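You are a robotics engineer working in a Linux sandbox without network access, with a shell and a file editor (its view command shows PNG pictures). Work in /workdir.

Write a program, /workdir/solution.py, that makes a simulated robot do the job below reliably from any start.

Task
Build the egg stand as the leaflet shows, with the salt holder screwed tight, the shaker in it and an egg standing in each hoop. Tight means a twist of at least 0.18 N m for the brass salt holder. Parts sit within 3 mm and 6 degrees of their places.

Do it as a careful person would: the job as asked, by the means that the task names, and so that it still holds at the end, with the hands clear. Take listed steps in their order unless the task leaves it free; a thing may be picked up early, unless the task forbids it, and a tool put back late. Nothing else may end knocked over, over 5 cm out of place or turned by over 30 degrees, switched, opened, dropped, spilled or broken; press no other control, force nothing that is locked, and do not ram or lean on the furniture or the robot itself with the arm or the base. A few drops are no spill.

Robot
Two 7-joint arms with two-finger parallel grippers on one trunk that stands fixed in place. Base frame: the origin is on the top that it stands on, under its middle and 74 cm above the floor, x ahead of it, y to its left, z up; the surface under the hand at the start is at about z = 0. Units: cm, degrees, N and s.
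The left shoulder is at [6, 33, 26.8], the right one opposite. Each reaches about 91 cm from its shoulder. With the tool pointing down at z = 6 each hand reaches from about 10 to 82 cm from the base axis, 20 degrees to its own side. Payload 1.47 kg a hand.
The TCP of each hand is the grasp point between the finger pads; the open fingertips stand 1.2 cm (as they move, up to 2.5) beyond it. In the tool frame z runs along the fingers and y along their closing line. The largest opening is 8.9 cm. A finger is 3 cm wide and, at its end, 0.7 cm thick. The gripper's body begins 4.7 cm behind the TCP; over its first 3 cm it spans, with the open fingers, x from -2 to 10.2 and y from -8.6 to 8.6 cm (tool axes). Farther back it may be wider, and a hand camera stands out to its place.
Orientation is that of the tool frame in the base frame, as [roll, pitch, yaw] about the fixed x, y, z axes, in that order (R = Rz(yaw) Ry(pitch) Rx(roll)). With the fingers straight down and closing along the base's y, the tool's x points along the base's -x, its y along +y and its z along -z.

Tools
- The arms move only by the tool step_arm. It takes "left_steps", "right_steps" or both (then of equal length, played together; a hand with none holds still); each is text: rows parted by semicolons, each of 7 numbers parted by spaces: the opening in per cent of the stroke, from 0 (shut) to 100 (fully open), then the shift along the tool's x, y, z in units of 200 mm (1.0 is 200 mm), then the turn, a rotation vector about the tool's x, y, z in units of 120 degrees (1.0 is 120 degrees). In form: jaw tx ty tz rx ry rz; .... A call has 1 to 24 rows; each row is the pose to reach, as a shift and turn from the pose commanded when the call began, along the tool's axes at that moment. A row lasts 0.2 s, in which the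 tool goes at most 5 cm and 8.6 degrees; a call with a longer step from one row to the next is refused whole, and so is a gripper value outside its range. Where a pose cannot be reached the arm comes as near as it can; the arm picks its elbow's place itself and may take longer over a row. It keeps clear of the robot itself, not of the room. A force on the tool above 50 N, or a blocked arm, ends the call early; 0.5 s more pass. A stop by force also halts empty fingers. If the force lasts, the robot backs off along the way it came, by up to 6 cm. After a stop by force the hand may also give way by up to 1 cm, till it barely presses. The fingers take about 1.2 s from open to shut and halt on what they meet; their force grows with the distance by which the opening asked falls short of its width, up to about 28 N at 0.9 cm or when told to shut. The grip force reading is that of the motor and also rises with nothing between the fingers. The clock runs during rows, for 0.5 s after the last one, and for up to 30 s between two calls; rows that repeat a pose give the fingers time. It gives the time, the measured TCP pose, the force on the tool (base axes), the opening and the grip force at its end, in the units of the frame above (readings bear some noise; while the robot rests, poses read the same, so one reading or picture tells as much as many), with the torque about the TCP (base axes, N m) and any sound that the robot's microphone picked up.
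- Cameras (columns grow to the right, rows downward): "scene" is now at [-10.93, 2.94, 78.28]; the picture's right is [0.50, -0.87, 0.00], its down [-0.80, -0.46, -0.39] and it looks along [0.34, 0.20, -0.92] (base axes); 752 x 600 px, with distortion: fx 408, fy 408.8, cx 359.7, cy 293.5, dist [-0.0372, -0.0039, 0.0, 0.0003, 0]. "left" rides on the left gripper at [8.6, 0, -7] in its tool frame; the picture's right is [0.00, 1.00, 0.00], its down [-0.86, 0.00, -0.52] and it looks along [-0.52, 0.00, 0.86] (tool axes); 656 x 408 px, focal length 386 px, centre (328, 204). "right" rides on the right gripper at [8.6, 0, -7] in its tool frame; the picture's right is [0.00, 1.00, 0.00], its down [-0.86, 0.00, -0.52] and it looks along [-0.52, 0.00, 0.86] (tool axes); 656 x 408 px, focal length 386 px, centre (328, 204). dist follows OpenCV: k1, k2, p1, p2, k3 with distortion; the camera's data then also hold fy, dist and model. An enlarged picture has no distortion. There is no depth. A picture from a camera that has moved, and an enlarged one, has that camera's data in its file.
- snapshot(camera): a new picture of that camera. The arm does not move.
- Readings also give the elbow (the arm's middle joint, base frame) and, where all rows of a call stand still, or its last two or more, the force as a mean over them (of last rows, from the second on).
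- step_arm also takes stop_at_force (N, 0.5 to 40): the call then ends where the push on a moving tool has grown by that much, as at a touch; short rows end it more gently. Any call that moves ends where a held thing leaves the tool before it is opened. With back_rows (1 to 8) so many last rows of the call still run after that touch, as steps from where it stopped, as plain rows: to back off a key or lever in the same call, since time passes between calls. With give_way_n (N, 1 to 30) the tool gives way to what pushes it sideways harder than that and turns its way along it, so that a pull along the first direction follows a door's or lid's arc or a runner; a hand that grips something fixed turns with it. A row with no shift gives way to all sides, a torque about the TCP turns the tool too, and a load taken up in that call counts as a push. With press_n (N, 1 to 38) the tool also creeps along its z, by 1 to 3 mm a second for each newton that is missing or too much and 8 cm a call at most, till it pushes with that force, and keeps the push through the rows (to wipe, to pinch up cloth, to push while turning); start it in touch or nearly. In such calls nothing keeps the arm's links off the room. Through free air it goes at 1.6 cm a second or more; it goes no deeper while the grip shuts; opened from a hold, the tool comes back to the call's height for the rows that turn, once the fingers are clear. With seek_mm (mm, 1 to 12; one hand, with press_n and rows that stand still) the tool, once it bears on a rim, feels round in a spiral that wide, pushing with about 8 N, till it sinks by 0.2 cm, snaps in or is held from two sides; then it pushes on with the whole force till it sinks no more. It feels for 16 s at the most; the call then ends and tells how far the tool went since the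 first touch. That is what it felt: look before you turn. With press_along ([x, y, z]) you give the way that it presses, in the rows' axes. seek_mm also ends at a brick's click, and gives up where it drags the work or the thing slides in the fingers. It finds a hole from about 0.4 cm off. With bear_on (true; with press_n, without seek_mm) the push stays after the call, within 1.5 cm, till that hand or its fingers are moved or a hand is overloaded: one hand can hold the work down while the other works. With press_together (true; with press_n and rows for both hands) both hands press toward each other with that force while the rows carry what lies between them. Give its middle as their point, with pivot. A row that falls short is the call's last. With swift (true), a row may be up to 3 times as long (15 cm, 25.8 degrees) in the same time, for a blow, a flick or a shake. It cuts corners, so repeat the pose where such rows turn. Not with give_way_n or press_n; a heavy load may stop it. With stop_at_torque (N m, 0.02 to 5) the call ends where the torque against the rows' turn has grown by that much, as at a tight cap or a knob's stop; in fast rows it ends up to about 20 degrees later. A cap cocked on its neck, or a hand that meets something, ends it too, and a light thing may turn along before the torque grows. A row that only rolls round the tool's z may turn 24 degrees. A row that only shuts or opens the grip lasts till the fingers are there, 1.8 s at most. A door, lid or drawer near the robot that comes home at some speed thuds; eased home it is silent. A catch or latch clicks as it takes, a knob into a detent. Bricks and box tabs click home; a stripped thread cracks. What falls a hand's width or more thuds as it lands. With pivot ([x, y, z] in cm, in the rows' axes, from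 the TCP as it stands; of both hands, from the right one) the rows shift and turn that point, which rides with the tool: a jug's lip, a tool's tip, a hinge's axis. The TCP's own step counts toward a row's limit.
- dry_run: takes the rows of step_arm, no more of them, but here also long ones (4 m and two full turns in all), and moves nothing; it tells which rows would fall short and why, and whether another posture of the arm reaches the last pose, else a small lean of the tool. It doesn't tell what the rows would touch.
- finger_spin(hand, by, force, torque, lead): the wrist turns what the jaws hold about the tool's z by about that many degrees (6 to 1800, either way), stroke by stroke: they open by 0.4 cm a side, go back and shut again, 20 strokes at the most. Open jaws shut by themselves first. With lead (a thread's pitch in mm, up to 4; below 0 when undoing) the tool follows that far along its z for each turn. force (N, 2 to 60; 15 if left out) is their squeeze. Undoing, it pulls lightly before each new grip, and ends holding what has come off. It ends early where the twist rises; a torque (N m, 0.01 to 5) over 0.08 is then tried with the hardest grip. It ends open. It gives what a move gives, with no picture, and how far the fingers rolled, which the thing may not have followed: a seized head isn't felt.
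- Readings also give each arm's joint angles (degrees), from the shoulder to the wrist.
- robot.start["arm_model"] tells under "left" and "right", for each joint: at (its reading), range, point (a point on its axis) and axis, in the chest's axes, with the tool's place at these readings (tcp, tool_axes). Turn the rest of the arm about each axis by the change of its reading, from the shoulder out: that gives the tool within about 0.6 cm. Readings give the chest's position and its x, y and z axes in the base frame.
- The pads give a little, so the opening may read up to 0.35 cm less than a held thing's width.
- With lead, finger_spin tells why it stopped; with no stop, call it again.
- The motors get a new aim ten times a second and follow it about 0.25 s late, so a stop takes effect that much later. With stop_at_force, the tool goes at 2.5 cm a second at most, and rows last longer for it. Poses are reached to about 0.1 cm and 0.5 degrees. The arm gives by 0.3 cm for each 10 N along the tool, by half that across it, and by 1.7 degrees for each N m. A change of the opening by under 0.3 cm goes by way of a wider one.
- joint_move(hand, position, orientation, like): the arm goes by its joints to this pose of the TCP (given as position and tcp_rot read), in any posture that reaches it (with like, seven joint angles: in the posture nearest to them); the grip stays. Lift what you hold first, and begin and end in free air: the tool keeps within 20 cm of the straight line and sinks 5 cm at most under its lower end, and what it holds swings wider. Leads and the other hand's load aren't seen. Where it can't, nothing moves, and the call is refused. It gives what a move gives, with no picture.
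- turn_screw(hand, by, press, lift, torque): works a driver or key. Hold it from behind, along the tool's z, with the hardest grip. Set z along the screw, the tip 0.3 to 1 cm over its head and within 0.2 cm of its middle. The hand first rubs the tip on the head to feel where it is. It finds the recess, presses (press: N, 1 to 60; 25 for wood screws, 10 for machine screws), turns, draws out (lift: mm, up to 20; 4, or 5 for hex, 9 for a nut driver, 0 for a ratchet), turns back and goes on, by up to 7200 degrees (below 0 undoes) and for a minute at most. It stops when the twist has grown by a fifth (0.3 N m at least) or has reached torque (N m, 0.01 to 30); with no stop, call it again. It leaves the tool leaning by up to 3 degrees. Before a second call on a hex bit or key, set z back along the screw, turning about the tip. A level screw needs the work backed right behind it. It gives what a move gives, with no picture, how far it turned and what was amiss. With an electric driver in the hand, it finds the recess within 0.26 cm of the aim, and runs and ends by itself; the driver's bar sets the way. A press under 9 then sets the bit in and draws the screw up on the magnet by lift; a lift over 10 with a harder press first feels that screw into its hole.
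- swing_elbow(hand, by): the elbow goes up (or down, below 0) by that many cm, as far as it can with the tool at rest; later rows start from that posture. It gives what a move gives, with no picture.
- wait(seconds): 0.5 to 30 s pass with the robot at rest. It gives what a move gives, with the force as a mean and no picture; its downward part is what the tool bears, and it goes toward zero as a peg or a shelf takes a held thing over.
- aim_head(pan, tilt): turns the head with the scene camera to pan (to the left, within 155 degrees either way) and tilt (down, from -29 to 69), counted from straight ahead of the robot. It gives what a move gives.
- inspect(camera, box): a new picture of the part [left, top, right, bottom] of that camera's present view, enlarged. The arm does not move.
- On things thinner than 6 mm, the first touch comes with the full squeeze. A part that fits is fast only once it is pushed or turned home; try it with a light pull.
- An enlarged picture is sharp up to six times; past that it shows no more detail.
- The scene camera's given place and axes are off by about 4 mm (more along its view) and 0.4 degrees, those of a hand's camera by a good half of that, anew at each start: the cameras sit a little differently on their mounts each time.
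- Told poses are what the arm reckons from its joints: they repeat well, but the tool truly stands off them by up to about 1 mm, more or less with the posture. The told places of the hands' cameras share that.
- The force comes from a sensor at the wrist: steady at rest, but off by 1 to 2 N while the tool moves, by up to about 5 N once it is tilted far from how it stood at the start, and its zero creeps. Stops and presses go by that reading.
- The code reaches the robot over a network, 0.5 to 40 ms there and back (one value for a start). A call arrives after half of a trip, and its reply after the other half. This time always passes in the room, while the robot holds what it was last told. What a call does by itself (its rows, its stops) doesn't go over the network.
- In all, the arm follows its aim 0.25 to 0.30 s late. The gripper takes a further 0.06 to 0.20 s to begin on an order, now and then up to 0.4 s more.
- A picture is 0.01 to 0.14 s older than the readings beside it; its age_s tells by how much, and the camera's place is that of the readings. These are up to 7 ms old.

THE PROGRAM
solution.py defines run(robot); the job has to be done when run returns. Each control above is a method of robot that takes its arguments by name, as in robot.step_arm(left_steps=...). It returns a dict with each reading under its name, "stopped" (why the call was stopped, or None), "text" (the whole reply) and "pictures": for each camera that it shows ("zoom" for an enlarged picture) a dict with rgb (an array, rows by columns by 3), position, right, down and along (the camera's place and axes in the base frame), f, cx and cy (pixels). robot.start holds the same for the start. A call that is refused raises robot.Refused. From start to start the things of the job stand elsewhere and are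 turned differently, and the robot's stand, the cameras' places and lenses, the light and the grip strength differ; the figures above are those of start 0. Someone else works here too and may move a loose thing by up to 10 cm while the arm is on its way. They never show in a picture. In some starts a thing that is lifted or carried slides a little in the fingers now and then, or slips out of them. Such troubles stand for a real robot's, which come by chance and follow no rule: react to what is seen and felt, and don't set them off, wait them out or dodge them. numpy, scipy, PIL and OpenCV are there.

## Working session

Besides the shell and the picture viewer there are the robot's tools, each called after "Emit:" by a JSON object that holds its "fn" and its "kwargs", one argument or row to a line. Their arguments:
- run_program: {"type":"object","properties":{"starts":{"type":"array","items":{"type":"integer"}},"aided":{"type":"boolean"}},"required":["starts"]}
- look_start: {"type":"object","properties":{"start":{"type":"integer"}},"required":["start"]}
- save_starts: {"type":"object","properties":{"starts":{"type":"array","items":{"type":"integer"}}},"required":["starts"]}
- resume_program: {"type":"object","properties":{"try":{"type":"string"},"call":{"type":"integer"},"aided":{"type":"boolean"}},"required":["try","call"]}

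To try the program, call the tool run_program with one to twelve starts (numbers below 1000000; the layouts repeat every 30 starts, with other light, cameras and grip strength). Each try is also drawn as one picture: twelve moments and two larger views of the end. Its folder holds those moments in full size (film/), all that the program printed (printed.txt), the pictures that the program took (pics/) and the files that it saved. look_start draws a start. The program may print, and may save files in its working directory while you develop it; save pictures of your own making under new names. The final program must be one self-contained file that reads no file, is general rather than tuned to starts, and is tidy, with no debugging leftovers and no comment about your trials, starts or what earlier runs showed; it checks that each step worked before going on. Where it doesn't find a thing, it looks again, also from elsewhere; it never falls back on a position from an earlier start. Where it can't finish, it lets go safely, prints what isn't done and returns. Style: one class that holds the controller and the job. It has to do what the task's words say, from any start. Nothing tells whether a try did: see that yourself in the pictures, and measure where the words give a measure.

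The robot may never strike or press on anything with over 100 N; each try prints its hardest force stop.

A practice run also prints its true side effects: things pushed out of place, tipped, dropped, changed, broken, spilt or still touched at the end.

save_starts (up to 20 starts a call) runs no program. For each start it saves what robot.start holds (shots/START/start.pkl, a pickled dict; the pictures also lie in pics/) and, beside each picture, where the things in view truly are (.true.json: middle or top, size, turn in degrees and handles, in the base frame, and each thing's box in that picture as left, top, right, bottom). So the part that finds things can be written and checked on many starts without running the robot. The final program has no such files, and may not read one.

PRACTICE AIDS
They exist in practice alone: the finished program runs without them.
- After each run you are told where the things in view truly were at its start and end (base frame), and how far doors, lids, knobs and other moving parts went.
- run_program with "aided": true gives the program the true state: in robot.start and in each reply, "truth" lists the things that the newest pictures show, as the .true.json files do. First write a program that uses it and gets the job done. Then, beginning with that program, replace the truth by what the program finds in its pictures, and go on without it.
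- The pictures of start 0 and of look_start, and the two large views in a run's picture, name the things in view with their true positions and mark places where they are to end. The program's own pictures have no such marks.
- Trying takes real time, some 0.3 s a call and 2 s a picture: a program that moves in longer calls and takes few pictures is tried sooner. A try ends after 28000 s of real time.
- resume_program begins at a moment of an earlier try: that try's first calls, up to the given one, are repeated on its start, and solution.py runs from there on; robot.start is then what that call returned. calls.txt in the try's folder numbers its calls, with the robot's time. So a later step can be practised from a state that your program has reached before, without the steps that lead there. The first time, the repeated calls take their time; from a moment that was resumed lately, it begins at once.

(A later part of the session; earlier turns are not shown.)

View /workdir/view/a.png

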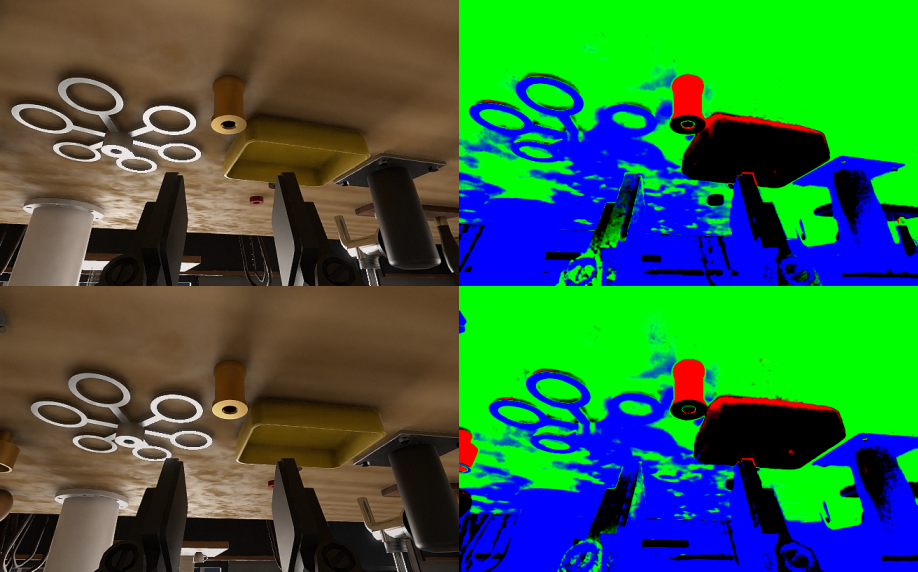

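```bash
cd /workdir && cat src/a_head.py src/c_vision.py src/h_look.py
```

```text
"""Builds the egg stand of the leaflet with the two arms, guided by the hand cameras.

Lengths are in cm, angles in degrees, forces in N; places are in the robot's base frame.
"""
import math
from types import SimpleNamespace as Record

import cv2
import numpy as np
from scipy import ndimage
from scipy.spatial.transform import Rotation

UP = np.array([0.0, 0.0, 1.0])
HANDS = ("left", "right")


# ---------------------------------------------------------------- small geometry

def unit(v):
    return v / np.maximum(np.linalg.norm(v, axis=-1, keepdims=True), 1e-9)


def wrap(angle):
    return (angle + 180.0) % 360.0 - 180.0


def turn(vector):
    """Rotation matrix of a rotation vector given in degrees."""
    return Rotation.from_rotvec(vector, degrees=True).as_matrix()


def heading(angle):
    a = np.radians(angle)
    return np.stack([np.cos(a), np.sin(a), np.zeros_like(a)], -1)


def bearing(v):
    return np.degrees(np.arctan2(v[..., 1], v[..., 0]))


def angle_between(a, b):
    return np.degrees(np.arccos(np.clip(np.sum(unit(a) * unit(b), -1), -1.0, 1.0)))


def shortest_turn(a, b):
    """The least rotation that takes direction a to direction b."""
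    axis = np.cross(a, b)
    if np.linalg.norm(axis) < 1e-9:
        axis = np.cross(a, [1.0, 0.3, 0.1])
    return turn(unit(axis) * angle_between(a, b))


def flat_distance(a, b):
    return np.linalg.norm((np.asarray(a) - np.asarray(b))[..., :2], axis=-1)


def tool_axes(yaw, tilt=0.0):
    """Tool frame whose camera faces along yaw; tilt > 0 lifts the camera over the fingers."""
    angles = np.stack(np.broadcast_arrays(tilt, yaw), -1)
    return Rotation.from_euler("yz", angles, degrees=True).as_matrix() @ np.diag([-1.0, 1.0, -1.0])


# ---------------------------------------------------------------- pictures

CAMERA_PLACE = np.array([8.6, 0.0, -7.0])
CAMERA_AXES = np.array([[0.0, -0.8563, -0.5165], [1.0, 0.0, 0.0], [0.0, -0.5165, 0.8563]])
CAMERA_SIZE, CAMERA_FOCAL = np.array([656, 408]), 386.0


def fingertip(width):
    """How far the fingertips stand beyond the TCP at this opening."""
    return math.sqrt(5.5 ** 2 - (width / 2 - 0.9) ** 2) - 3.0


def make_view(picture, tcp, tool, width, mount):
    """A picture with its camera's pose, put right by mount (shift and turn in the camera's axes)."""
    axes = Rotation.from_matrix(np.stack([picture[k] for k in ("right", "down", "along")], 1)).as_matrix()
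    tone = cv2.GaussianBlur(np.log(picture["rgb"].astype(np.float32) + 20), (0, 0), 1.0)
    grey = tone.mean(2, keepdims=True)
    view = Record(rgb=picture["rgb"], tone=grey + 2.0 * (tone - grey), f=picture["f"], tcp=tcp, tool=tool,
                  centre=np.array([picture["cx"], picture["cy"]]) - 0.5, size=np.array(tone.shape[1::-1]),
                  told=(np.array(picture["position"], float), axes), width=width, blocked_by=())
    set_mount(view, mount)
    return view


def set_mount(view, mount):
    eye, axes = view.told
    view.eye, view.axes = eye + axes @ mount[:3], axes @ turn(mount[3:])


def project(view, points):
    local = (points - view.eye) @ view.axes
    return view.centre + view.f * local[..., :2] / np.maximum(local[..., 2:], 1e-3)


def ray(view, pixels):
    flat = (np.asarray(pixels, float) - view.centre) / view.f
    return unit(np.concatenate([flat, np.ones_like(flat[..., :1])], -1) @ view.axes.T)


def on_level(view, pixels, z):
    """Where the rays through these pixels come down to height z."""
    way = ray(view, pixels)
    return view.eye + way * ((z - view.eye[2]) / np.minimum(way[..., 2], -1e-3))[..., None]


def behind_fingers(view, points):
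    eye = view.tool.T @ (view.eye - view.tcp)
    way = (points - view.eye) @ view.tool
    way = np.where(np.abs(way) < 1e-9, 1e-9, way)
    tip, gap = fingertip(view.width), view.width / 2
    hidden = np.zeros(points.shape[:-1], bool)
    for half, inner, outer, end in ((1.75, gap - 0.1, gap + 0.85, tip + 0.15), (1.1, gap, gap + 1.55, tip - 0.7),
                                    (1.8, gap - 0.1, gap + 2.4, tip - 3.5)):
        for side in (1, -1):
            t = (np.array([[-half, side * inner, -6.0], [half, side * outer, end]]) - eye) / way[..., None, :]
            enter, leave = t.min(-2).max(-1), t.max(-2).min(-1)
            hidden |= (enter < leave) & (enter < 1.0) & (leave > 0.0)
    return hidden


def in_sight(view, points, border=3):
    pixels = project(view, points)
    shown = np.all((pixels > border) & (pixels < view.size - 1 - border), -1) & ~behind_fingers(view, points)
    for *centre, radius in view.blocked_by:
        way, to_ball = points - view.eye, np.array(centre) - view.eye
        nearest = np.clip(way @ to_ball / np.sum(way ** 2, -1), 0.0, 1.0)
        shown &= np.linalg.norm(way * nearest[..., None] - to_ball, axis=-1) > radius
    return shown


def past(view, balls):
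    """The same view, without what lies behind some balls."""
    return Record(**{**vars(view), "blocked_by": balls})


def sample(image, pixels):
    """The image's values at any array of pixel places."""
    flat = pixels.reshape(-1, 2).astype(np.float32)
    padded = np.zeros(((len(flat) // 512 + 1) * 512, 2), np.float32)
    padded[:len(flat)] = flat
    values = cv2.remap(image, padded.reshape(-1, 512, 2), None, cv2.INTER_LINEAR, borderMode=cv2.BORDER_REPLICATE)
    return values.reshape(len(padded), *image.shape[2:])[:len(flat)].reshape(pixels.shape[:-1] + image.shape[2:])


# ---------------------------------------------------------------- fitting shapes to edges

def visible_edges(view, bodies, origin, axes, spacing=5.0):
    """Edge points of a part in a view: place, direction across the edge, pixel, and pixels per cm."""
    gap = max(spacing * np.linalg.norm(origin - view.eye) / view.f, 0.06)
    points, along = part_edges(bodies, origin, axes, view.eye, gap)
    keep = in_sight(view, points)
    points, along = points[keep], along[keep]
    across = unit(np.cross(along, points - view.eye))
    pixels = project(view, points)
    run = unit(project(view, points + 0.01 * along) - pixels)
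    normal = run[:, ::-1] * [1, -1]
    scale = np.sum((project(view, points + 0.01 * across) - pixels) * normal, 1) / 0.01
    return Record(points=points, across=across, pixels=pixels, run=run, normal=normal * np.sign(scale)[:, None],
                  scale=np.abs(scale))


def edge_profiles(view, edges, reach):
    """Edge strength along each point's normal, for whole pixel offsets from -reach to reach."""
    steps = np.arange(-reach - 1, reach + 2)
    pixels = (edges.pixels[:, None, None] + edges.normal[:, None, None] * steps[:, None, None]
              + edges.run[:, None, None] * np.array([-2.0, 0.0, 2.0])[:, None])
    tone = sample(view.tone, pixels).mean(2)
    return np.linalg.norm(tone[:, 2:] - tone[:, :-2], axis=-1)


def nearest_edges(view, edges, reach):
    """Offset in pixels from each point to the best edge near it, and that edge's clearness (0 to 1)."""
    strength = edge_profiles(view, edges, reach + 1)
    inner = strength[:, 1:-1]
    steps = np.arange(-reach, reach + 1)
    peak = (inner >= strength[:, :-2]) & (inner >= strength[:, 2:])
    best = np.argmax(peak * np.sqrt(inner) * np.exp(-0.8 * (steps / reach) ** 2), 1)
    rows = np.arange(len(best))
    before, here, after = (strength[rows, best + k] for k in range(3))
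    offset = steps[best] + (0.5 * (after - before) / np.maximum(2 * here - before - after, 1e-6)).clip(-0.5, 0.5)
    return offset, peak[rows, best] * np.clip((here - 0.04) / 0.12, 0.0, 1.0)


def best_shift(view, bodies, origin, axes, span):
    """Slides a part's edges over the picture by up to span cm; gives the best pixel shift and its score."""
    edges = visible_edges(view, bodies, origin, axes, spacing=8.0)
    if len(edges.points) < 8:
        return np.zeros(2), 0.0
    shrink = max(1.0, np.median(edges.scale) / 25.0)
    tone = cv2.resize(view.tone, None, fx=1 / shrink, fy=1 / shrink, interpolation=cv2.INTER_AREA)
    reach = int(span * np.median(edges.scale) / shrink) + 1
    slopes = [np.pad(cv2.Sobel(tone, cv2.CV_32F, *d) / 4, ((reach + 1,) * 2, (reach + 1,) * 2, (0, 0)))
              for d in ((1, 0), (0, 1))]
    score = np.zeros((2 * reach + 1, 2 * reach + 1), np.float32)
    for (u, v), normal in zip(np.round((edges.pixels + 0.5) / shrink - 0.5).astype(int) + 1, edges.normal):
        dx, dy = (s[v:v + 2 * reach + 1, u:u + 2 * reach + 1] for s in slopes)
        across = np.linalg.norm(dx * normal[0] + dy * normal[1], axis=-1)
        along = np.linalg.norm(dx * normal[1] - dy * normal[0], axis=-1)
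        score += np.clip((across - along) / 0.25, 0.0, 1.0)
    row, col = np.unravel_index(np.argmax(score), score.shape)
    return (np.array([col, row]) - reach) * shrink, float(score[row, col]) / len(edges.points)


def fit_shape(views, bodies, origin, axes, spread, reach=0.4, frame=np.eye(3), pivot=0.0, mount=None):
    """Moves a part until its edges lie on those in the views.

    spread gives how far it may be off: three shifts and three turns about the axes of frame, the
    turns about the point pivot cm up its axis. With a mount, that is refined too, in place.
    Gives origin, axes and the share of the edge points that found an edge.
    """
    sigma = np.array(spread, float).clip(1e-4)
    if mount is not None:
        sigma = np.concatenate([sigma, [0.3, 0.3, 0.3, 0.4, 0.4, 0.4]])
    state = np.zeros(len(sigma))
    middle, first_axes, support = origin + pivot * axes[:, 2], axes, 0.0
    for window in np.geomspace(reach, min(reach, 0.04), 6):
        rows, misses, weights, widths = [], [], [], []
        for view in views:
            edges = visible_edges(view, bodies, origin, axes)
            if len(edges.points) < 4:
                continue
            pixels = max(2, int(round(window * np.median(edges.scale))))
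            offset, clearness = nearest_edges(view, edges, pixels)
            row = [edges.across @ frame,
                   np.radians(np.cross(edges.points - origin - pivot * axes[:, 2], edges.across)) @ frame]
            if mount is not None:
                row += [-edges.across @ view.axes,
                        -np.radians(np.cross(edges.points - view.eye, edges.across)) @ view.axes]
            rows.append(np.hstack(row))
            misses.append(offset / edges.scale)
            weights.append(clearness)
            widths.append(max(1.0, pixels / 3) / edges.scale)
        if not rows:
            return origin, axes, 0.0
        rows, misses, weights, widths = (np.concatenate(a) for a in (rows, misses, weights, widths))
        step = np.zeros(len(sigma))
        for slack in (4.0, 2.0, 1.0, 1.0):
            fitting = 1 / (1 + ((misses - rows @ step) / (slack * widths)) ** 2) ** 2
            weighted = rows.T * (0.2 * weights * fitting / widths ** 2)
            step = np.linalg.solve(weighted @ rows + np.diag(sigma ** -2.0), weighted @ misses - state / sigma ** 2)
        support = float(np.mean(weights * (np.abs(misses - rows @ step) < 1.5 * widths)))
        state += step
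        axes = turn(frame @ state[3:6]) @ first_axes
        origin = middle + frame @ state[:3] - pivot * axes[:, 2]
        if mount is not None:
            mount += step[6:]
            for view in views:
                set_mount(view, mount)
    return origin, axes, support


def search_shape(views, bodies, origin, axes, twists, span, spread, frame=np.eye(3), pivot=0.0):
    """Like fit_shape, for a part that may have turned by any of twists and shifted by up to span."""
    view, middle, guesses = views[0], origin + pivot * axes[:, 2], []
    ways = frame * np.array(spread[:3])
    slope = (project(view, middle + 0.01 * ways.T) - project(view, middle)).T / 0.01
    for twist in twists:
        turned = turn(twist) @ axes
        shift, score = best_shift(view, bodies, middle - pivot * turned[:, 2], turned, span)
        move = ways @ slope.T @ np.linalg.solve(slope @ slope.T + np.eye(2), shift)
        guesses.append((score, middle + move - pivot * turned[:, 2], turned))
    guesses.sort(key=lambda guess: -guess[0])
    return max((fit_shape(views, bodies, *guess[1:], spread, 0.4, frame, pivot) for guess in guesses[:3]),
               key=lambda fit: fit[2])

    # ------------------------------------------------------------ looking

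    def picture(self, arm, around=None, radius=0.0):
        """A new picture of a hand's camera, enlarged to radius around a place if one is given."""
        tcp, tool = self.pose(arm)
        if around is None:
            picture = self.robot.snapshot(camera=arm.name)["pictures"][arm.name]
        else:
            camera = Record(eye=tcp + tool @ CAMERA_PLACE, axes=tool @ CAMERA_AXES, f=CAMERA_FOCAL, centre=CAMERA_SIZE / 2)
            share = 2 * radius * CAMERA_FOCAL / np.linalg.norm(around - camera.eye) / CAMERA_SIZE[1]
            size = CAMERA_SIZE * np.clip(share, 0.25, 1.0)
            corner = np.clip(project(camera, around) - size / 2, 0, CAMERA_SIZE - size)
            box = [int(round(v)) for v in (*corner, *corner + size)]
            picture = self.robot.inspect(camera=arm.name, box=box)["pictures"]["zoom"]
        view = make_view(picture, tcp, tool, float(self.reading(arm, "width")), arm.mount)
        view.arm = arm
        if arm.wood is not None:
            paint(view, arm.wood)
        return view

    def clear_picture(self, arm, *zoom):
        """A new picture, without what lies behind the held thing."""
        view = self.picture(arm, *zoom)
        return view if arm.held is None else past(view, thing_balls(from_frame(arm.held, view.tcp, view.tool)))

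    def views_of(self, target, distance, tilts, count=3, arms=None, radius=None):
        """Pictures of a place from several sides, enlarged to radius if one is given."""
        tools = tool_axes(*(a.ravel() for a in np.meshgrid(np.arange(0.0, 360.0, 15.0), tilts)))
        ways, views = tools @ CAMERA_AXES[:, 2], []
        tcps = target - distance * ways - tools @ CAMERA_PLACE
        lines = target - ways[:, None] * np.linspace(6.0, distance, 10)[:, None]
        lines = np.concatenate([lines, np.full((*lines.shape[:2], 1), 0.8)], -1)
        for arm in arms or sorted(self.arms, key=lambda a: a.parked):
            if len(views) >= min(count, 2) or self.other(arm).held is not None:
                break
            self.park(self.other(arm))
            hidden = self.room_gap(arm, lines) < 0.0
            while len(views) < count:
                apart = np.min([np.full(len(ways), 50.0)] + [angle_between(ways, target - view.eye) for view in views], 0)
                if self.reach_any(arm, tcps, tools, np.where(apart < 12.0, np.inf, (50.0 - apart) / 5 + 5 * hidden)) is None:
                    break
                views.append(self.clear_picture(arm, *(() if radius is None else (target, radius))))
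        if not views:
            raise RuntimeError("no hand can look at the place")
        return views

    def overview(self):
        """Pictures of the whole table from above, from other places each time."""
        views, aside = [], 7.0 * heading(137.0 * self.surveys) * (self.surveys > 0)
        self.surveys += 1
        for arm in sorted(self.arms, key=lambda a: a.parked):
            self.park(self.other(arm))
            if arm.opening < FULL_OPENING:
                self.set_jaws(arm, FULL_OPENING)
            taken = []
            for x, y, yaw in SURVEY[arm.name]:
                tools = tool_axes(yaw + np.array([0.0, 15.0, -15.0]), 31.0)
                tcps = aside + [x, y, SURVEY_HEIGHT] - tools @ CAMERA_PLACE
                if self.reach_any(arm, tcps, tools, np.array([0, 3, 3])) is not None:
                    taken.append(self.picture(arm))
            if arm.wood is None and taken:
                arm.wood = table_colour(taken)
                for view in taken:
                    paint(view, arm.wood)
            views += taken
        return views

    def get_bearings(self):
        """Finds the foot and the leaflet, maps the table, puts the cameras right and notes the parts."""
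        for arm in self.arms:
            self.glide(arm, self.pose(arm)[0] * [1, 1, 0] + 40.0 * UP, step=4.0)
        views, feet = [], []
        while self.leaflet is None:
            if self.surveys == 3:
                raise RuntimeError("the foot and its leaflet are not to be seen")
            views += self.overview()
            feet = [foot for foot in find_things(views, ["foot"], None) if foot.score > 0.55]
            self.leaflet = find_leaflet(views, feet[0].origin) if feet else None
        self.stand = feet[0]
        self.note_things(views)
        self.map_table(views)
        for arm in sorted(self.arms, key=lambda a: a.parked):
            self.calibrate(arm)
        for view in views:
            set_mount(view, view.arm.mount)
        self.note_things(views)
        if self.unseen():
            self.survey(views)

    def calibrate(self, arm):
        """Finds how a hand's camera sits on its mount, from pictures of the foot all round."""
        for _ in range(3):
            views = self.views_of(self.stand.origin + 11.7 * UP, 16.7, [0.0], arms=[arm])
            origin, support = self.stand.origin, 0.0
            for reach in (1.5, 0.4):
                origin, _, support = fit_shape(views, PARTS["foot"].bodies, origin, self.stand.axes,
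                                               [1, 1, 0.02, 0, 0, 0], reach, mount=arm.mount)
            if support > 0.7 and len(views) > 1:
                self.stand.origin = origin
                return
            arm.mount[:] = 0.0
            self.find_stand(self.views_of(self.stand.origin, 40.0, [15.0, 31.0], arms=[arm]))
        print(f"The {arm.name} camera could not be checked against the foot.")

    def map_table(self, views):
        """Notes where other things stand on the table; those away from the job's parts are taken to be tall."""
        bare, seen = bare_table(views)
        covered = (bare < 0.5) | ~seen
        self.to_clutter = MAP_CELL * ndimage.distance_transform_edt(
            ~ndimage.binary_opening(covered & ~self.near_parts(1.5), iterations=2))
        back, side, _ = np.moveaxis((MAP - self.leaflet.origin) @ self.leaflet.axes, -1, 0)
        covered &= (back < -3.0) | (np.abs(side) > LEAFLET_WIDTH / 2 + 12.0)
        covered &= flat_distance(MAP[..., None, :], np.vstack([SHOULDERS, np.zeros(3)])).min(-1) > 13.0
        self.tall = covered & (MAP[..., 0] > -6.0)
        self.clear_tall()

    def near_parts(self, reach):
        return np.any([flat_distance(MAP, middle_of(thing)) < PARTS[thing.kind].radius + reach for thing in self.things()], 0)

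    def clear_tall(self):
        self.tall = ndimage.binary_opening(self.tall & ~self.near_parts(14.0), iterations=8)
        self.to_tall = MAP_CELL * ndimage.distance_transform_edt(~self.tall) if self.tall.any() else np.full(MAP.shape[:2], 99.0)

    def wanted(self, kind):
        """How many parts of a kind are not on the stand yet."""
        return len(SPOTS[kind]) - sum(thing.kind == kind for thing in self.fitted)

    def unseen(self):
        """Whether some part is neither on the stand, nor in a hand, nor known to lie about."""
        known = [thing.kind for thing in self.loose + [arm.held for arm in self.arms] if thing is not None]
        return any(known.count(kind) < self.wanted(kind) for kind in SPOTS)

    def note_things(self, views, kept=(), least=0.3):
        """Renews the list of loose parts from some views, besides those kept."""
        for view in views:
            blank_out(view, [thing for thing in self.on_stand() if thing.kind != "carrier"])
        found = find_things(views, [kind for kind in SPOTS if self.wanted(kind)], self.leaflet)
        for thing in found:
            thing.score *= 0.8 ** sum(other.kind == thing.kind and overlap(thing, other) for other in self.refuted)
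        found = [thing for thing in found if thing.score > least and not any(overlap(thing, other) for other in kept)]
        self.loose = []
        for thing in sorted([*kept, *found], key=lambda thing: -thing.score):
            if thing.score > 0.65 or sum(other.kind == thing.kind for other in self.loose) < self.wanted(thing.kind):
                self.loose.append(thing)

    def survey(self, views=()):
        """Looks over the whole table again."""
        views = [*views, *self.overview()]
        self.find_stand(views)
        self.note_things(views, [thing for thing in self.loose if middle_of(thing)[2] > 5.0])
        self.clear_tall()

    def look_again(self, kind):
        """Looks from several sides at the place in doubt, and over the table if a part stays unseen."""
        place, self.doubt = self.doubt * [1, 1, 0], None
        holding = any(arm.held is not None for arm in self.arms)
        views = self.views_of(place, 38.0, [10.0, 20.0, 31.0])
        if flat_distance(place, self.stand.origin) < 20.0 and self.find_stand(views) and not holding:
            self.loose = [thing for thing in self.loose if middle_of(thing)[2] < 5.0]
            for seat in self.seats(kind):
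                self.review(views, kind, seat.spot)
        if not holding:
            kept = [t for t in self.loose if flat_distance(middle_of(t), place) > 14.0 or middle_of(t)[2] > 5.0]
            self.note_things(views, kept, least=0.55)
            self.clear_tall()
            if self.unseen():
                self.survey()

    def stand_bodies(self):
        """The foot and all that is on it, as bodies in the foot's frame."""
        return PARTS["foot"].bodies + [Record(**{**vars(body), "at": body.at + thing.origin})
                                       for thing in self.fitted for body in PARTS[thing.kind].bodies]

    def fit_stand(self, views, origin):
        """Notes how the stand stands near origin, if the views bear it out; tells whether they do."""
        bodies, spin = self.stand_bodies(), 3.0 * (self.wanted("carrier") == 0)
        spread, origin = [0.3, 0.3, 0.08, 0, 0, spin], origin * [1, 1, 0]
        fit = fit_shape(views, bodies, origin, self.stand.axes, spread, 0.35)
        if fit[2] < 0.65:
            twists = np.arange(-27.0, 30.0, 6.0)[:, None] * UP if spin else [np.zeros(3)]
            fit = max(fit, search_shape(views, bodies, origin, self.stand.axes, twists, 1.5, spread), key=lambda f: f[2])
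        if fit[2] > 0.45:
            self.stand.origin, self.stand.axes = fit[:2]
        return fit[2] > 0.45

    def find_stand(self, views):
        """Finds the stand in views from some way off, even if it has been moved; tells whether it did."""
        views = sorted(views, key=lambda view: angle_between(self.stand.origin - view.eye, view.axes[:, 2]))[:3]
        if self.fit_stand(views, self.stand.origin):
            return True
        for view in views:
            shift, _ = best_shift(view, PARTS["foot"].bodies[:1], self.stand.origin, self.stand.axes, 11.0)
            if self.fit_stand(views, on_level(view, project(view, self.stand.origin) + shift, 0.0)):
                return True
        return False

    def check_stand(self, view):
        if view.arm.held is not None:
            view = past(view, thing_balls(from_frame(view.arm.held, view.tcp, view.tool)))
        if not self.fit_stand([view], self.stand.origin):
            self.doubt = self.stand.origin
            raise RuntimeError("the stand is not where it was")

    def check_grip(self, arm, view):
        """Finds how the held thing sits in the fingers now; tells whether the view shows it."""
        held = from_frame(arm.held, view.tcp, view.tool)
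        shape, frame = ([view], PARTS[held.kind].bodies, held.origin, held.axes), (view.tool, GRIPS[held.kind].at)
        spread = [0.2, 0.15, 0.15, 0.7, 0.5 if held.kind == "egg" else 2.0, 3.0 * (held.kind == "carrier")]
        spins = np.outer(np.arange(-24.0, 25.0, 6.0) if held.kind == "carrier" else [0.0], held.axes[:, 2])
        leans = np.outer([-22.0, -14.0, -7.0, 7.0, 14.0, 22.0], view.tool[:, 1])
        fit = fit_shape(*shape, spread, 0.3, *frame)
        for twists, enough, margin in ((spins, 0.85, 0.03), (leans, 0.55, 0.2)):
            if fit[2] < enough:
                slid = search_shape(*shape, twists, 1.0, [0.4, 0.15, 0.4, *spread[3:]], *frame)
                fit = slid if slid[2] > fit[2] + margin else fit
        if fit[2] > 0.4:
            arm.held = in_frame(Record(kind=held.kind, origin=fit[0], axes=fit[1]), view.tcp, view.tool)
        return fit[2] > 0.4

    def check_height(self, arm, view):
        """Finds how high a held part is that the rod keeps from moving any other way."""
        held = from_frame(arm.held, view.tcp, view.tool)
        fit = fit_shape([view], PARTS[held.kind].bodies, held.origin, held.axes, [0.03, 0.03, 0.3, 0, 0, 0], 0.3)
        if fit[2] > 0.5:
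            arm.held.origin = arm.held.origin + (fit[0][2] - held.origin[2]) * view.tool[2]

    def review(self, views, kind, spot):
        """Looks for a part at a spot of the stand and notes it as fitted, or as loose if it sits badly."""
        due = Record(kind=kind, origin=self.stand.origin + self.stand.axes @ spot, axes=self.stand.axes)
        hiding = [] if kind in ON_ROD else [thing for thing in self.on_stand() if thing.kind not in ON_ROD[:2]]
        views = [past(view, [ball for thing in hiding for ball in thing_balls(thing)]) for view in views]
        bodies = PARTS[kind].bodies
        lean = {"egg": 8.0, "shaker": 2.0, "holder": 2.0}.get(kind, 0.0)
        spread = [0.15, 0.15, 0.3, lean, lean, 3.0 * (kind == "carrier")]
        fit = fit_shape(views, bodies, due.origin, due.axes, spread, 0.5, pivot=2.0)
        if kind == "carrier" and fit[2] < 0.65:
            twists = np.arange(-27.0, 30.0, 6.0)[:, None] * UP
            fit = max(fit, search_shape(views, bodies, due.origin, due.axes, twists, 0.3, spread), key=lambda f: f[2])
        seen = Record(kind=kind, origin=fit[0], axes=fit[1], support=fit[2], studied=len(views) > 1)
        seen.score = math.sqrt(seen.support) * float(likeness(views, seen, apart=False)[0])
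        shows = seen.score > 0.4 and seen.support > (0.75 if kind == "egg" and len(views) == 1 else 0.4)
        sits = np.linalg.norm(middle_of(seen) - middle_of(due)) < 0.3 and tilt_of(seen) < 4.0
        if shows and sits and (kind != "holder" or self.tight):
            if kind == "carrier":
                self.stand.axes = seen.axes
            self.fitted.append(Record(kind=kind, origin=spot, axes=np.eye(3)))
        elif shows and kind in ("egg", "shaker", "holder"):
            self.loose.append(seen)
        return seen
```

```bash
cd /workdir && cat src/i_work.py
```

```text
    # ------------------------------------------------------------ planning

    def seats(self, kind):
        """The places on the stand where a part of this kind is still wanted."""
        return [Record(place=self.stand.origin + self.stand.axes @ spot, hover=HOVER[kind], spot=spot) for spot in SPOTS[kind]
                if all(np.linalg.norm(spot - thing.origin) > 1.0 for thing in self.fitted)]

    def table_seats(self, kind, near):
        """Some bare places on the table, with room round them, to set a part down on."""
        room = np.min([self.to_clutter, self.to_tall - 6.0]
                      + [flat_distance(MAP, middle_of(thing)) - PARTS[thing.kind].radius - 3.0 * (thing is self.stand)
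                         for thing in self.things()], 0) - PARTS[kind].radius
        handy = (MAP[..., 0] > 16.0) & (MAP[..., 0] < 48.0) & (np.abs(MAP[..., 1]) < 58.0) & (room > 2.0)
        score = handy * (20.0 + room.clip(0, 7.0) - flat_distance(MAP, near) / 8 - np.abs(MAP[..., 0] - 30.0) / 5)
        return [Record(place=place, hover=7.0, spot=None) for _, place in peaks(score, 1.0, 4.0, 5)]

    def rate_placing(self, arm, held, seat):
        """Ways to lower a held thing onto a seat, each from a pose that shows it: paths, tool frames, costs, postures."""
        held = footing(held) if seat.spot is None else held
        tools = upright_frames(held, bearing(self.stand.axes[:, 0]))
        paths = (seat.place - tools @ held.origin)[:, None] + np.linspace(seat.hover - seat.place[2], 0.0, 6)[:, None] * UP
        target = np.array([*seat.place[:2], ROD_TOP - 1.0 if seat.hover > ROD_TOP else seat.place[2]])
        paths = np.concatenate([(paths[:, 0] + aimed_shift(paths[:, 0], tools, target))[:, None], paths], 1)
        return (paths, tools, *self.rate(arm, paths, tools, GRIPS[held.kind].width + 0.7))

    def grips(self, thing, suits):
        """All ways to grip a thing that are in reach and that suit, the easiest first."""
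        options = []
        for pose in [thing] + [flipped(thing)] * ("stem" in thing.kind and tilt_of(thing) > 60.0):
            tools = grip_frames(pose)
            paths = approach_paths(grip_places(pose, tools), tools)
            helds = [in_frame(pose, path[-1], tool) for path, tool in zip(paths, tools)]
            good = np.flatnonzero([suits(held) for held in helds])
            for arm, margin, extra in ((arm, *way) for arm in self.arms for way in ((1.6, 0.0), (0.8, 1.5)) if len(good)):
                opening = GRIPS[thing.kind].width + margin
                costs, postures = self.rate(arm, paths[good], tools[good], opening, ignore=thing)
                costs += angle_between(-tools[good, :, 2], UP) / 30 + ramp(tools[good, 2, 0], 0.0, -0.5) / 2
                options += [Record(arm=arm, thing=thing, pose=pose, held=helds[i], path=paths[i], tool=tools[i], opening=opening,
                                   posture=posture, cost=cost + extra + 0.4 * arm.parked)
                            for i, cost, posture in zip(good, costs, postures) if np.isfinite(cost)]
        return sorted(options, key=lambda option: option.cost)

    def plan(self, thing, seats, suits):
        """The best way to take a thing so that it can be put on one of the seats, or None."""
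        best, placing = None, {}
        for option in self.grips(thing, suits) if seats else ():
            if best is not None and option.cost + 0.3 > best.cost:
                break
            key = (option.arm.name, *np.round(8 * option.held.axes[:, 2]))
            if key not in placing:
                placing[key] = min(self.rate_placing(option.arm, option.held, seat)[2].min() for seat in seats)
            option.cost += placing[key] + min(steepness(option.held), 90.0) / 90
            if np.isfinite(option.cost) and (best is None or option.cost < best.cost):
                best = option
        return best

    def choose(self, kind):
        """A plan to take a part of this kind: straight to the stand if that can be, else to a better place on the table."""
        things = sorted((t for t in self.loose if t.kind == kind), key=lambda t: (middle_of(t)[2] < 5.0, -t.score))
        plans = []
        for thing in things:
            plans += filter(None, [self.plan(thing, self.seats(kind), grip_suits)])
            if plans and (plans[-1].cost < 5.0 or middle_of(thing)[2] > 5.0):
                break
        for thing in things if all(plan.cost > 9.0 for plan in plans) else ():
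            plan = self.plan(thing, self.table_seats(kind, thing.origin), lambda held: steepness(held) < 65.0 or tilt_of(thing) > 120.0)
            if plan is not None:
                plan.cost += 4.0
                plans.append(plan)
                break
        if not things:
            self.survey()
            raise RuntimeError(f"the {kind} was not to be seen")
        if not plans:
            self.refute(things[0], "can't be taken where it was seen")
        return min(plans, key=lambda plan: plan.cost)

    # ------------------------------------------------------------ picking

    def refute(self, thing, why="is not where it was seen"):
        self.loose = [other for other in self.loose if other is not thing]
        self.refuted.append(thing)
        self.doubt = middle_of(thing)
        raise RuntimeError(f"the {thing.kind} {why}")

    def study(self, thing):
        """Finds from close by how a thing lies or leans."""
        seen = examine(self.views_of(middle_of(thing), 19.0, [-15.0, 0.0, 15.0], radius=PARTS[thing.kind].radius + 2.5), thing)
        if seen.score < 0.4:
            self.refute(thing)
        vars(thing).update(vars(seen), studied=True)

    def sight(self, view, plan):
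        """Checks in a close view that a thing is as the plan has it, and notes what differs; tells whether the plan holds."""
        thing = plan.thing
        seen = locate([view], [plan.pose])
        if seen is None or seen.score < 0.4:
            self.refute(thing)
        stayed = np.linalg.norm(middle_of(seen) - middle_of(thing)) < 0.8
        plain = seen.support > 0.65 and tilt_of(seen) < 1.0
        if plain and thing.kind == "egg":
            free = settle([view], seen, 0.3, free=True)
            plain = tilt_of(free) < 8.0 or free.support < seen.support
        vars(thing).update(vars(seen), studied=thing.studied and stayed)
        if not (plain or thing.studied):
            self.study(thing)
            return False
        return stayed

    def fetch(self, kind):
        """Takes a part of this kind in hand, or learns what it needs to try again."""
        plan = self.choose(kind)
        arm, thing = plan.arm, plan.thing
        if tilt_of(thing) > 1.0 and not thing.studied:
            self.study(thing)
            return
        self.park(self.other(arm))
        self.set_jaws(arm, plan.opening)
        self.shunned.append((arm.name, plan.path[-1], plan.tool))
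        if not self.travel(arm, plan.posture, plan.path[0], plan.tool):
            return
        del self.shunned[-1]
        tool_on_thing = plan.pose.axes.T @ plan.tool
        if self.sight(self.picture(arm), plan):
            self.grasp(arm, thing, thing.axes @ tool_on_thing)

    def grasp(self, arm, thing, tool):
        """Goes down to a thing from over it, closes the fingers on it and lifts it."""
        grip, opening = GRIPS[thing.kind], arm.opening
        path = approach_paths(grip_places(thing, tool[None]), tool[None])[0]
        self.shunned.append((arm.name, path[-1], tool))
        if not self.can_glide(arm, path, tool):
            return
        self.glide(arm, path[0], tool)
        arm.way_out, self.doubt = [path[-2], path[0]], middle_of(thing)
        if not self.glide(arm, path[-2:], tool, step=0.5, stop_at_force=5.0):
            if np.linalg.norm(self.pose(arm)[0] - path[-1]) > 0.5:
                raise RuntimeError(f"the hand met something on its way to the {thing.kind}")
            self.glide(arm, self.pose(arm)[0] + 0.1 * UP)
        del self.shunned[-1]
        held = in_frame(thing, *self.pose(arm))
        if thing.kind == "holder" and on_rod(thing, self.stand):
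            self.unscrew(arm)
        self.set_jaws(arm, grip.width - grip.squeeze)
        if not arm.opening + 0.2 < self.reading(arm, "width") < grip.width + 0.4:
            self.set_jaws(arm, opening)
            raise RuntimeError(f"the fingers did not close on the {thing.kind}")
        held.origin[1] -= (held.origin + grip.at * held.axes[:, 2])[1]
        arm.held, arm.puts, self.doubt = held, 0, None
        self.loose = [other for other in self.loose if other is not thing]
        if not self.glide(arm, self.pose(arm)[0] + 1.5 * UP, step=0.5, stop_at_force=8.0):
            self.glide(arm, path[-1], step=0.5, stop_at_force=8.0)
            self.doubt = middle_of(self.release(arm))
            raise RuntimeError(f"the {thing.kind} is held fast")
        self.withdraw(arm)

    # ------------------------------------------------------------ placing

    def carry(self, arm, seats):
        """Brings the held thing over the easiest of some seats; gives that seat and the way down, or None."""
        rated = [self.rate_placing(arm, arm.held, seat) for seat in seats]
        paths, tools, costs, postures = (np.concatenate(column) for column in zip(*rated))
        best = self.go_to_any(arm, paths[:, 0], tools, costs, postures)
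        return None if best is None else (seats[best * len(seats) // len(paths)], paths[best])

    def base(self, arm, on_table):
        return footing(arm.held) if on_table else arm.held

    def lower(self, arm, place, height, step, force):
        """Brings the held thing, upright over a place, to where its underside is at height; tells whether it met nothing."""
        held, tool = self.base(arm, place[2] < 1.0), self.aim(arm)[1]
        tool = shortest_turn(tool @ held.axes[:, 2], UP) @ tool
        return self.glide(arm, [*place[:2], height] - tool @ held.origin, tool, step, stop_at_force=force)

    def underside(self, arm, place):
        return from_frame(self.base(arm, place[2] < 1.0), *self.pose(arm)).origin[2]

    def ease_down(self, arm, place, unloaded, height, enough, step, force):
        """Lowers toward height till the underside is below enough; after each touch place gives way to the push."""
        for again in range(6):
            self.lower(arm, place, height, step, force * (1 + again / 4))
            if self.underside(arm, place) < enough:
                return
            push = self.felt(arm) - unloaded
            place[:2] += GIVE * push[:2].clip(-5.0, 5.0)
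            threaded = arm.held.kind in ON_ROD and place[2] > 1.0 and self.underside(arm, place) < ROD_TOP - 0.3
            (self.check_height if threaded else self.check_grip)(arm, self.picture(arm))
            if self.underside(arm, place) < enough:
                return
            self.lower(arm, place, self.underside(arm, place) + 0.08, 0.1, 10.0)
        raise RuntimeError(f"the {arm.held.kind} does not go down")

    def come_over(self, arm, place, hover, height):
        """Brings the held thing over a place and down to height, and checks its grip there; gives the force at rest."""
        arm.way_out = [self.pose(arm)[0] + 2.0 * UP]
        clear = self.lower(arm, place, hover, 1.0, 6.0)
        arm.way_out.insert(0, self.pose(arm)[0])
        clear = clear and self.lower(arm, place, height, 0.5, 5.0)
        self.check_grip(arm, self.picture(arm))
        if not (clear and self.lower(arm, place, height, 0.2, 5.0)):
            raise RuntimeError(f"the hand met something while it brought the {arm.held.kind}")
        return self.felt(arm)

    def release(self, arm):
        """Lets go and goes straight up; gives the thing as it was left."""
        thing, arm.held = from_frame(arm.held, *self.pose(arm)), None
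        self.set_jaws(arm, GRIPS[thing.kind].width + 0.7)
        return thing

    def put(self, arm):
        """Puts the held part on the stand, or on the table if its grip is of no use for that."""
        kind, planned = arm.held.kind, arm.held
        arm.puts += 1
        way = self.carry(arm, self.seats(kind)) if arm.puts <= 3 and grip_suits(planned) else None
        if way is None:
            return self.set_down(arm)
        seat, path = way
        view = self.picture(arm)
        if not self.check_grip(arm, view):
            return self.set_down(arm)
        self.check_stand(view)
        place = self.stand.origin + self.stand.axes @ seat.spot
        if (not grip_suits(arm.held) or angle_between(planned.axes[:, 2], arm.held.axes[:, 2]) > 4.0
                or np.linalg.norm(place - seat.place) > 0.6):
            return None
        self.shunned.append((arm.name, path[-1], view.tool))
        unloaded = self.come_over(arm, place, seat.hover, ROD_TOP + 0.6 if kind in ON_ROD else {"shaker": 16.2, "egg": 6.2}[kind])
        if kind == "holder":
            if not grip_suits(arm.held):
                return self.withdraw(arm)
            self.ease_down(arm, place, unloaded, place[2], THREAD_START, 0.08, 3.0)
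            self.screw(arm)
        else:
            if kind in ON_ROD:
                self.ease_down(arm, place, unloaded, ROD_TOP - 0.9, ROD_TOP - 0.5, 0.1, 6.0)
                place[:2] += GIVE * (self.felt(arm) - unloaded)[:2].clip(-5.0, 5.0)
            if kind != "egg":
                self.ease_down(arm, place, unloaded, place[2] + 0.6, place[2] + 0.9, 0.4, 10.0 if kind in ON_ROD else 6.0)
            self.ease_down(arm, place, unloaded, place[2] - 0.5, place[2] + 0.3, 0.08, 5.0 if kind in ON_ROD else 2.0)
            left = self.release(arm)
            if kind == "carrier":
                self.stand.axes = turn(bearing(left.axes[:, 0]) * UP)
        del self.shunned[-1]
        self.withdraw(arm)
        self.confirm(arm, kind, seat.spot)
        return None

    def screw(self, arm):
        """Turns the holder down its thread till the wrist feels that it is tight."""
        arm.held, stopped = None, None
        for _ in range(6):
            stopped = self.call(arm, "finger_spin", hand=arm.name, by=720, lead=THREAD_PITCH_MM, torque=TIGHT, force=15)
            if stopped:
                break
        self.tight = "torque asked for" in (stopped or "")
        arm.aim, arm.opening = None, float(self.reading(arm, "width"))

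    def unscrew(self, arm):
        """Undoes a holder that went on badly."""
        self.tight = False
        for _ in range(3):
            if self.call(arm, "finger_spin", hand=arm.name, by=-900, lead=-THREAD_PITCH_MM, torque=1.0, force=25):
                break
        arm.aim = None

    def confirm(self, arm, kind, spot):
        """Checks that a part just let go sits on the stand as it should."""
        self.doubt, count = self.stand.origin, len(self.fitted)
        views, loose = [self.picture(arm)], list(self.loose)
        for _ in range(2):
            self.loose = list(loose)
            self.fit_stand(views, self.stand.origin)
            seen = self.review(views, kind, spot)
            if len(self.fitted) > count or len(views) > 1:
                break
            views = self.views_of(middle_of(seen), 19.0, [-15.0, 0.0])
        if len(self.fitted) == count and len(self.loose) == len(loose):
            raise RuntimeError(f"the {kind} is not in its place")
        self.doubt = None

    def set_down(self, arm):
        """Stands or lays the held thing on a bare place of the table."""
        seats = self.table_seats(arm.held.kind, self.pose(arm)[0])
        way = self.carry(arm, seats) if seats else None
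        if way is None:
            raise RuntimeError(f"there is no room to set the {arm.held.kind} down")
        place = way[0].place.copy()
        self.check_grip(arm, self.picture(arm))
        unloaded = self.come_over(arm, place, way[0].hover, 1.5)
        self.ease_down(arm, place, unloaded, -0.6, 0.4, 0.1, 2.0)
        thing = self.release(arm)
        pose = resting_poses(thing.kind, middle_of(thing), bearing(thing.axes[:, 0]))[0] if tilt_of(thing) < 20.0 else thing
        self.loose.append(Record(**vars(pose), score=1.0, studied=False))
        self.withdraw(arm)

    # ------------------------------------------------------------ the whole job

    def install(self, kind):
        """Brings one more part of this kind to the stand, trying again after whatever goes wrong."""
        wanted, setbacks = self.wanted(kind), 0
        for _ in range(40):
            try:
                for arm in self.arms:
                    self.withdraw(arm)
                holding = [arm for arm in self.arms if arm.held is not None]
                if self.doubt is not None:
                    self.look_again(kind)
                elif holding:
                    self.put(holding[0])
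                else:
                    self.fetch(kind)
            except (RuntimeError, self.robot.Refused) as setback:
                print(f"Setback: {setback}.")
                setbacks += 1
            if self.wanted(kind) < wanted:
                return
            if setbacks > 10:
                break
        raise RuntimeError(f"the {kind} could not be fitted")

    def inspect_stand(self):
        """Looks at the finished stand from all sides, and takes off the list what does not sit well."""
        views = self.views_of(self.stand.origin + 9.0 * UP, 25.0, [-15.0, 0.0], count=4)
        self.find_stand(views)
        for thing in [thing for thing in self.fitted if thing.kind in ("egg", "shaker")]:
            self.fitted = [other for other in self.fitted if other is not thing]
            self.review(views, thing.kind, thing.origin)
        if self.unseen():
            self.doubt = self.stand.origin

    def let_go(self):
        """Leaves both hands empty and out of the way."""
        for arm in sorted(self.arms, key=lambda a: a.parked):
            for step in (self.withdraw, self.set_down, self.lay_down, self.withdraw, self.park):
                try:
                    if arm.held is not None or step in (self.withdraw, self.park):
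                        step(arm)
                except (RuntimeError, self.robot.Refused) as setback:
                    print(f"Setback: {setback}.")

    def lay_down(self, arm):
        """Lowers the held thing where it is till it rests on something, and lets go."""
        tcp = self.pose(arm)[0]
        arm.way_out = [tcp + 2.0 * UP]
        self.glide(arm, tcp * [1, 1, 0], step=0.3, stop_at_force=4.0)
        self.release(arm)

    def build(self):
        try:
            self.get_bearings()
            for _ in range(4):
                for kind in SPOTS:
                    while self.wanted(kind):
                        self.install(kind)
                self.inspect_stand()
                if not any(self.wanted(kind) for kind in SPOTS):
                    break
        except (RuntimeError, self.robot.Refused) as reason:
            print(f"Giving up: {reason}.")
        self.let_go()
        left = [f"{self.wanted(kind)} x {kind}" for kind in SPOTS if self.wanted(kind)]
        print(f"Not fitted: {', '.join(left)}." if left else "The egg stand is built.")


def run(robot):
    EggStandBuilder(robot).build()
```

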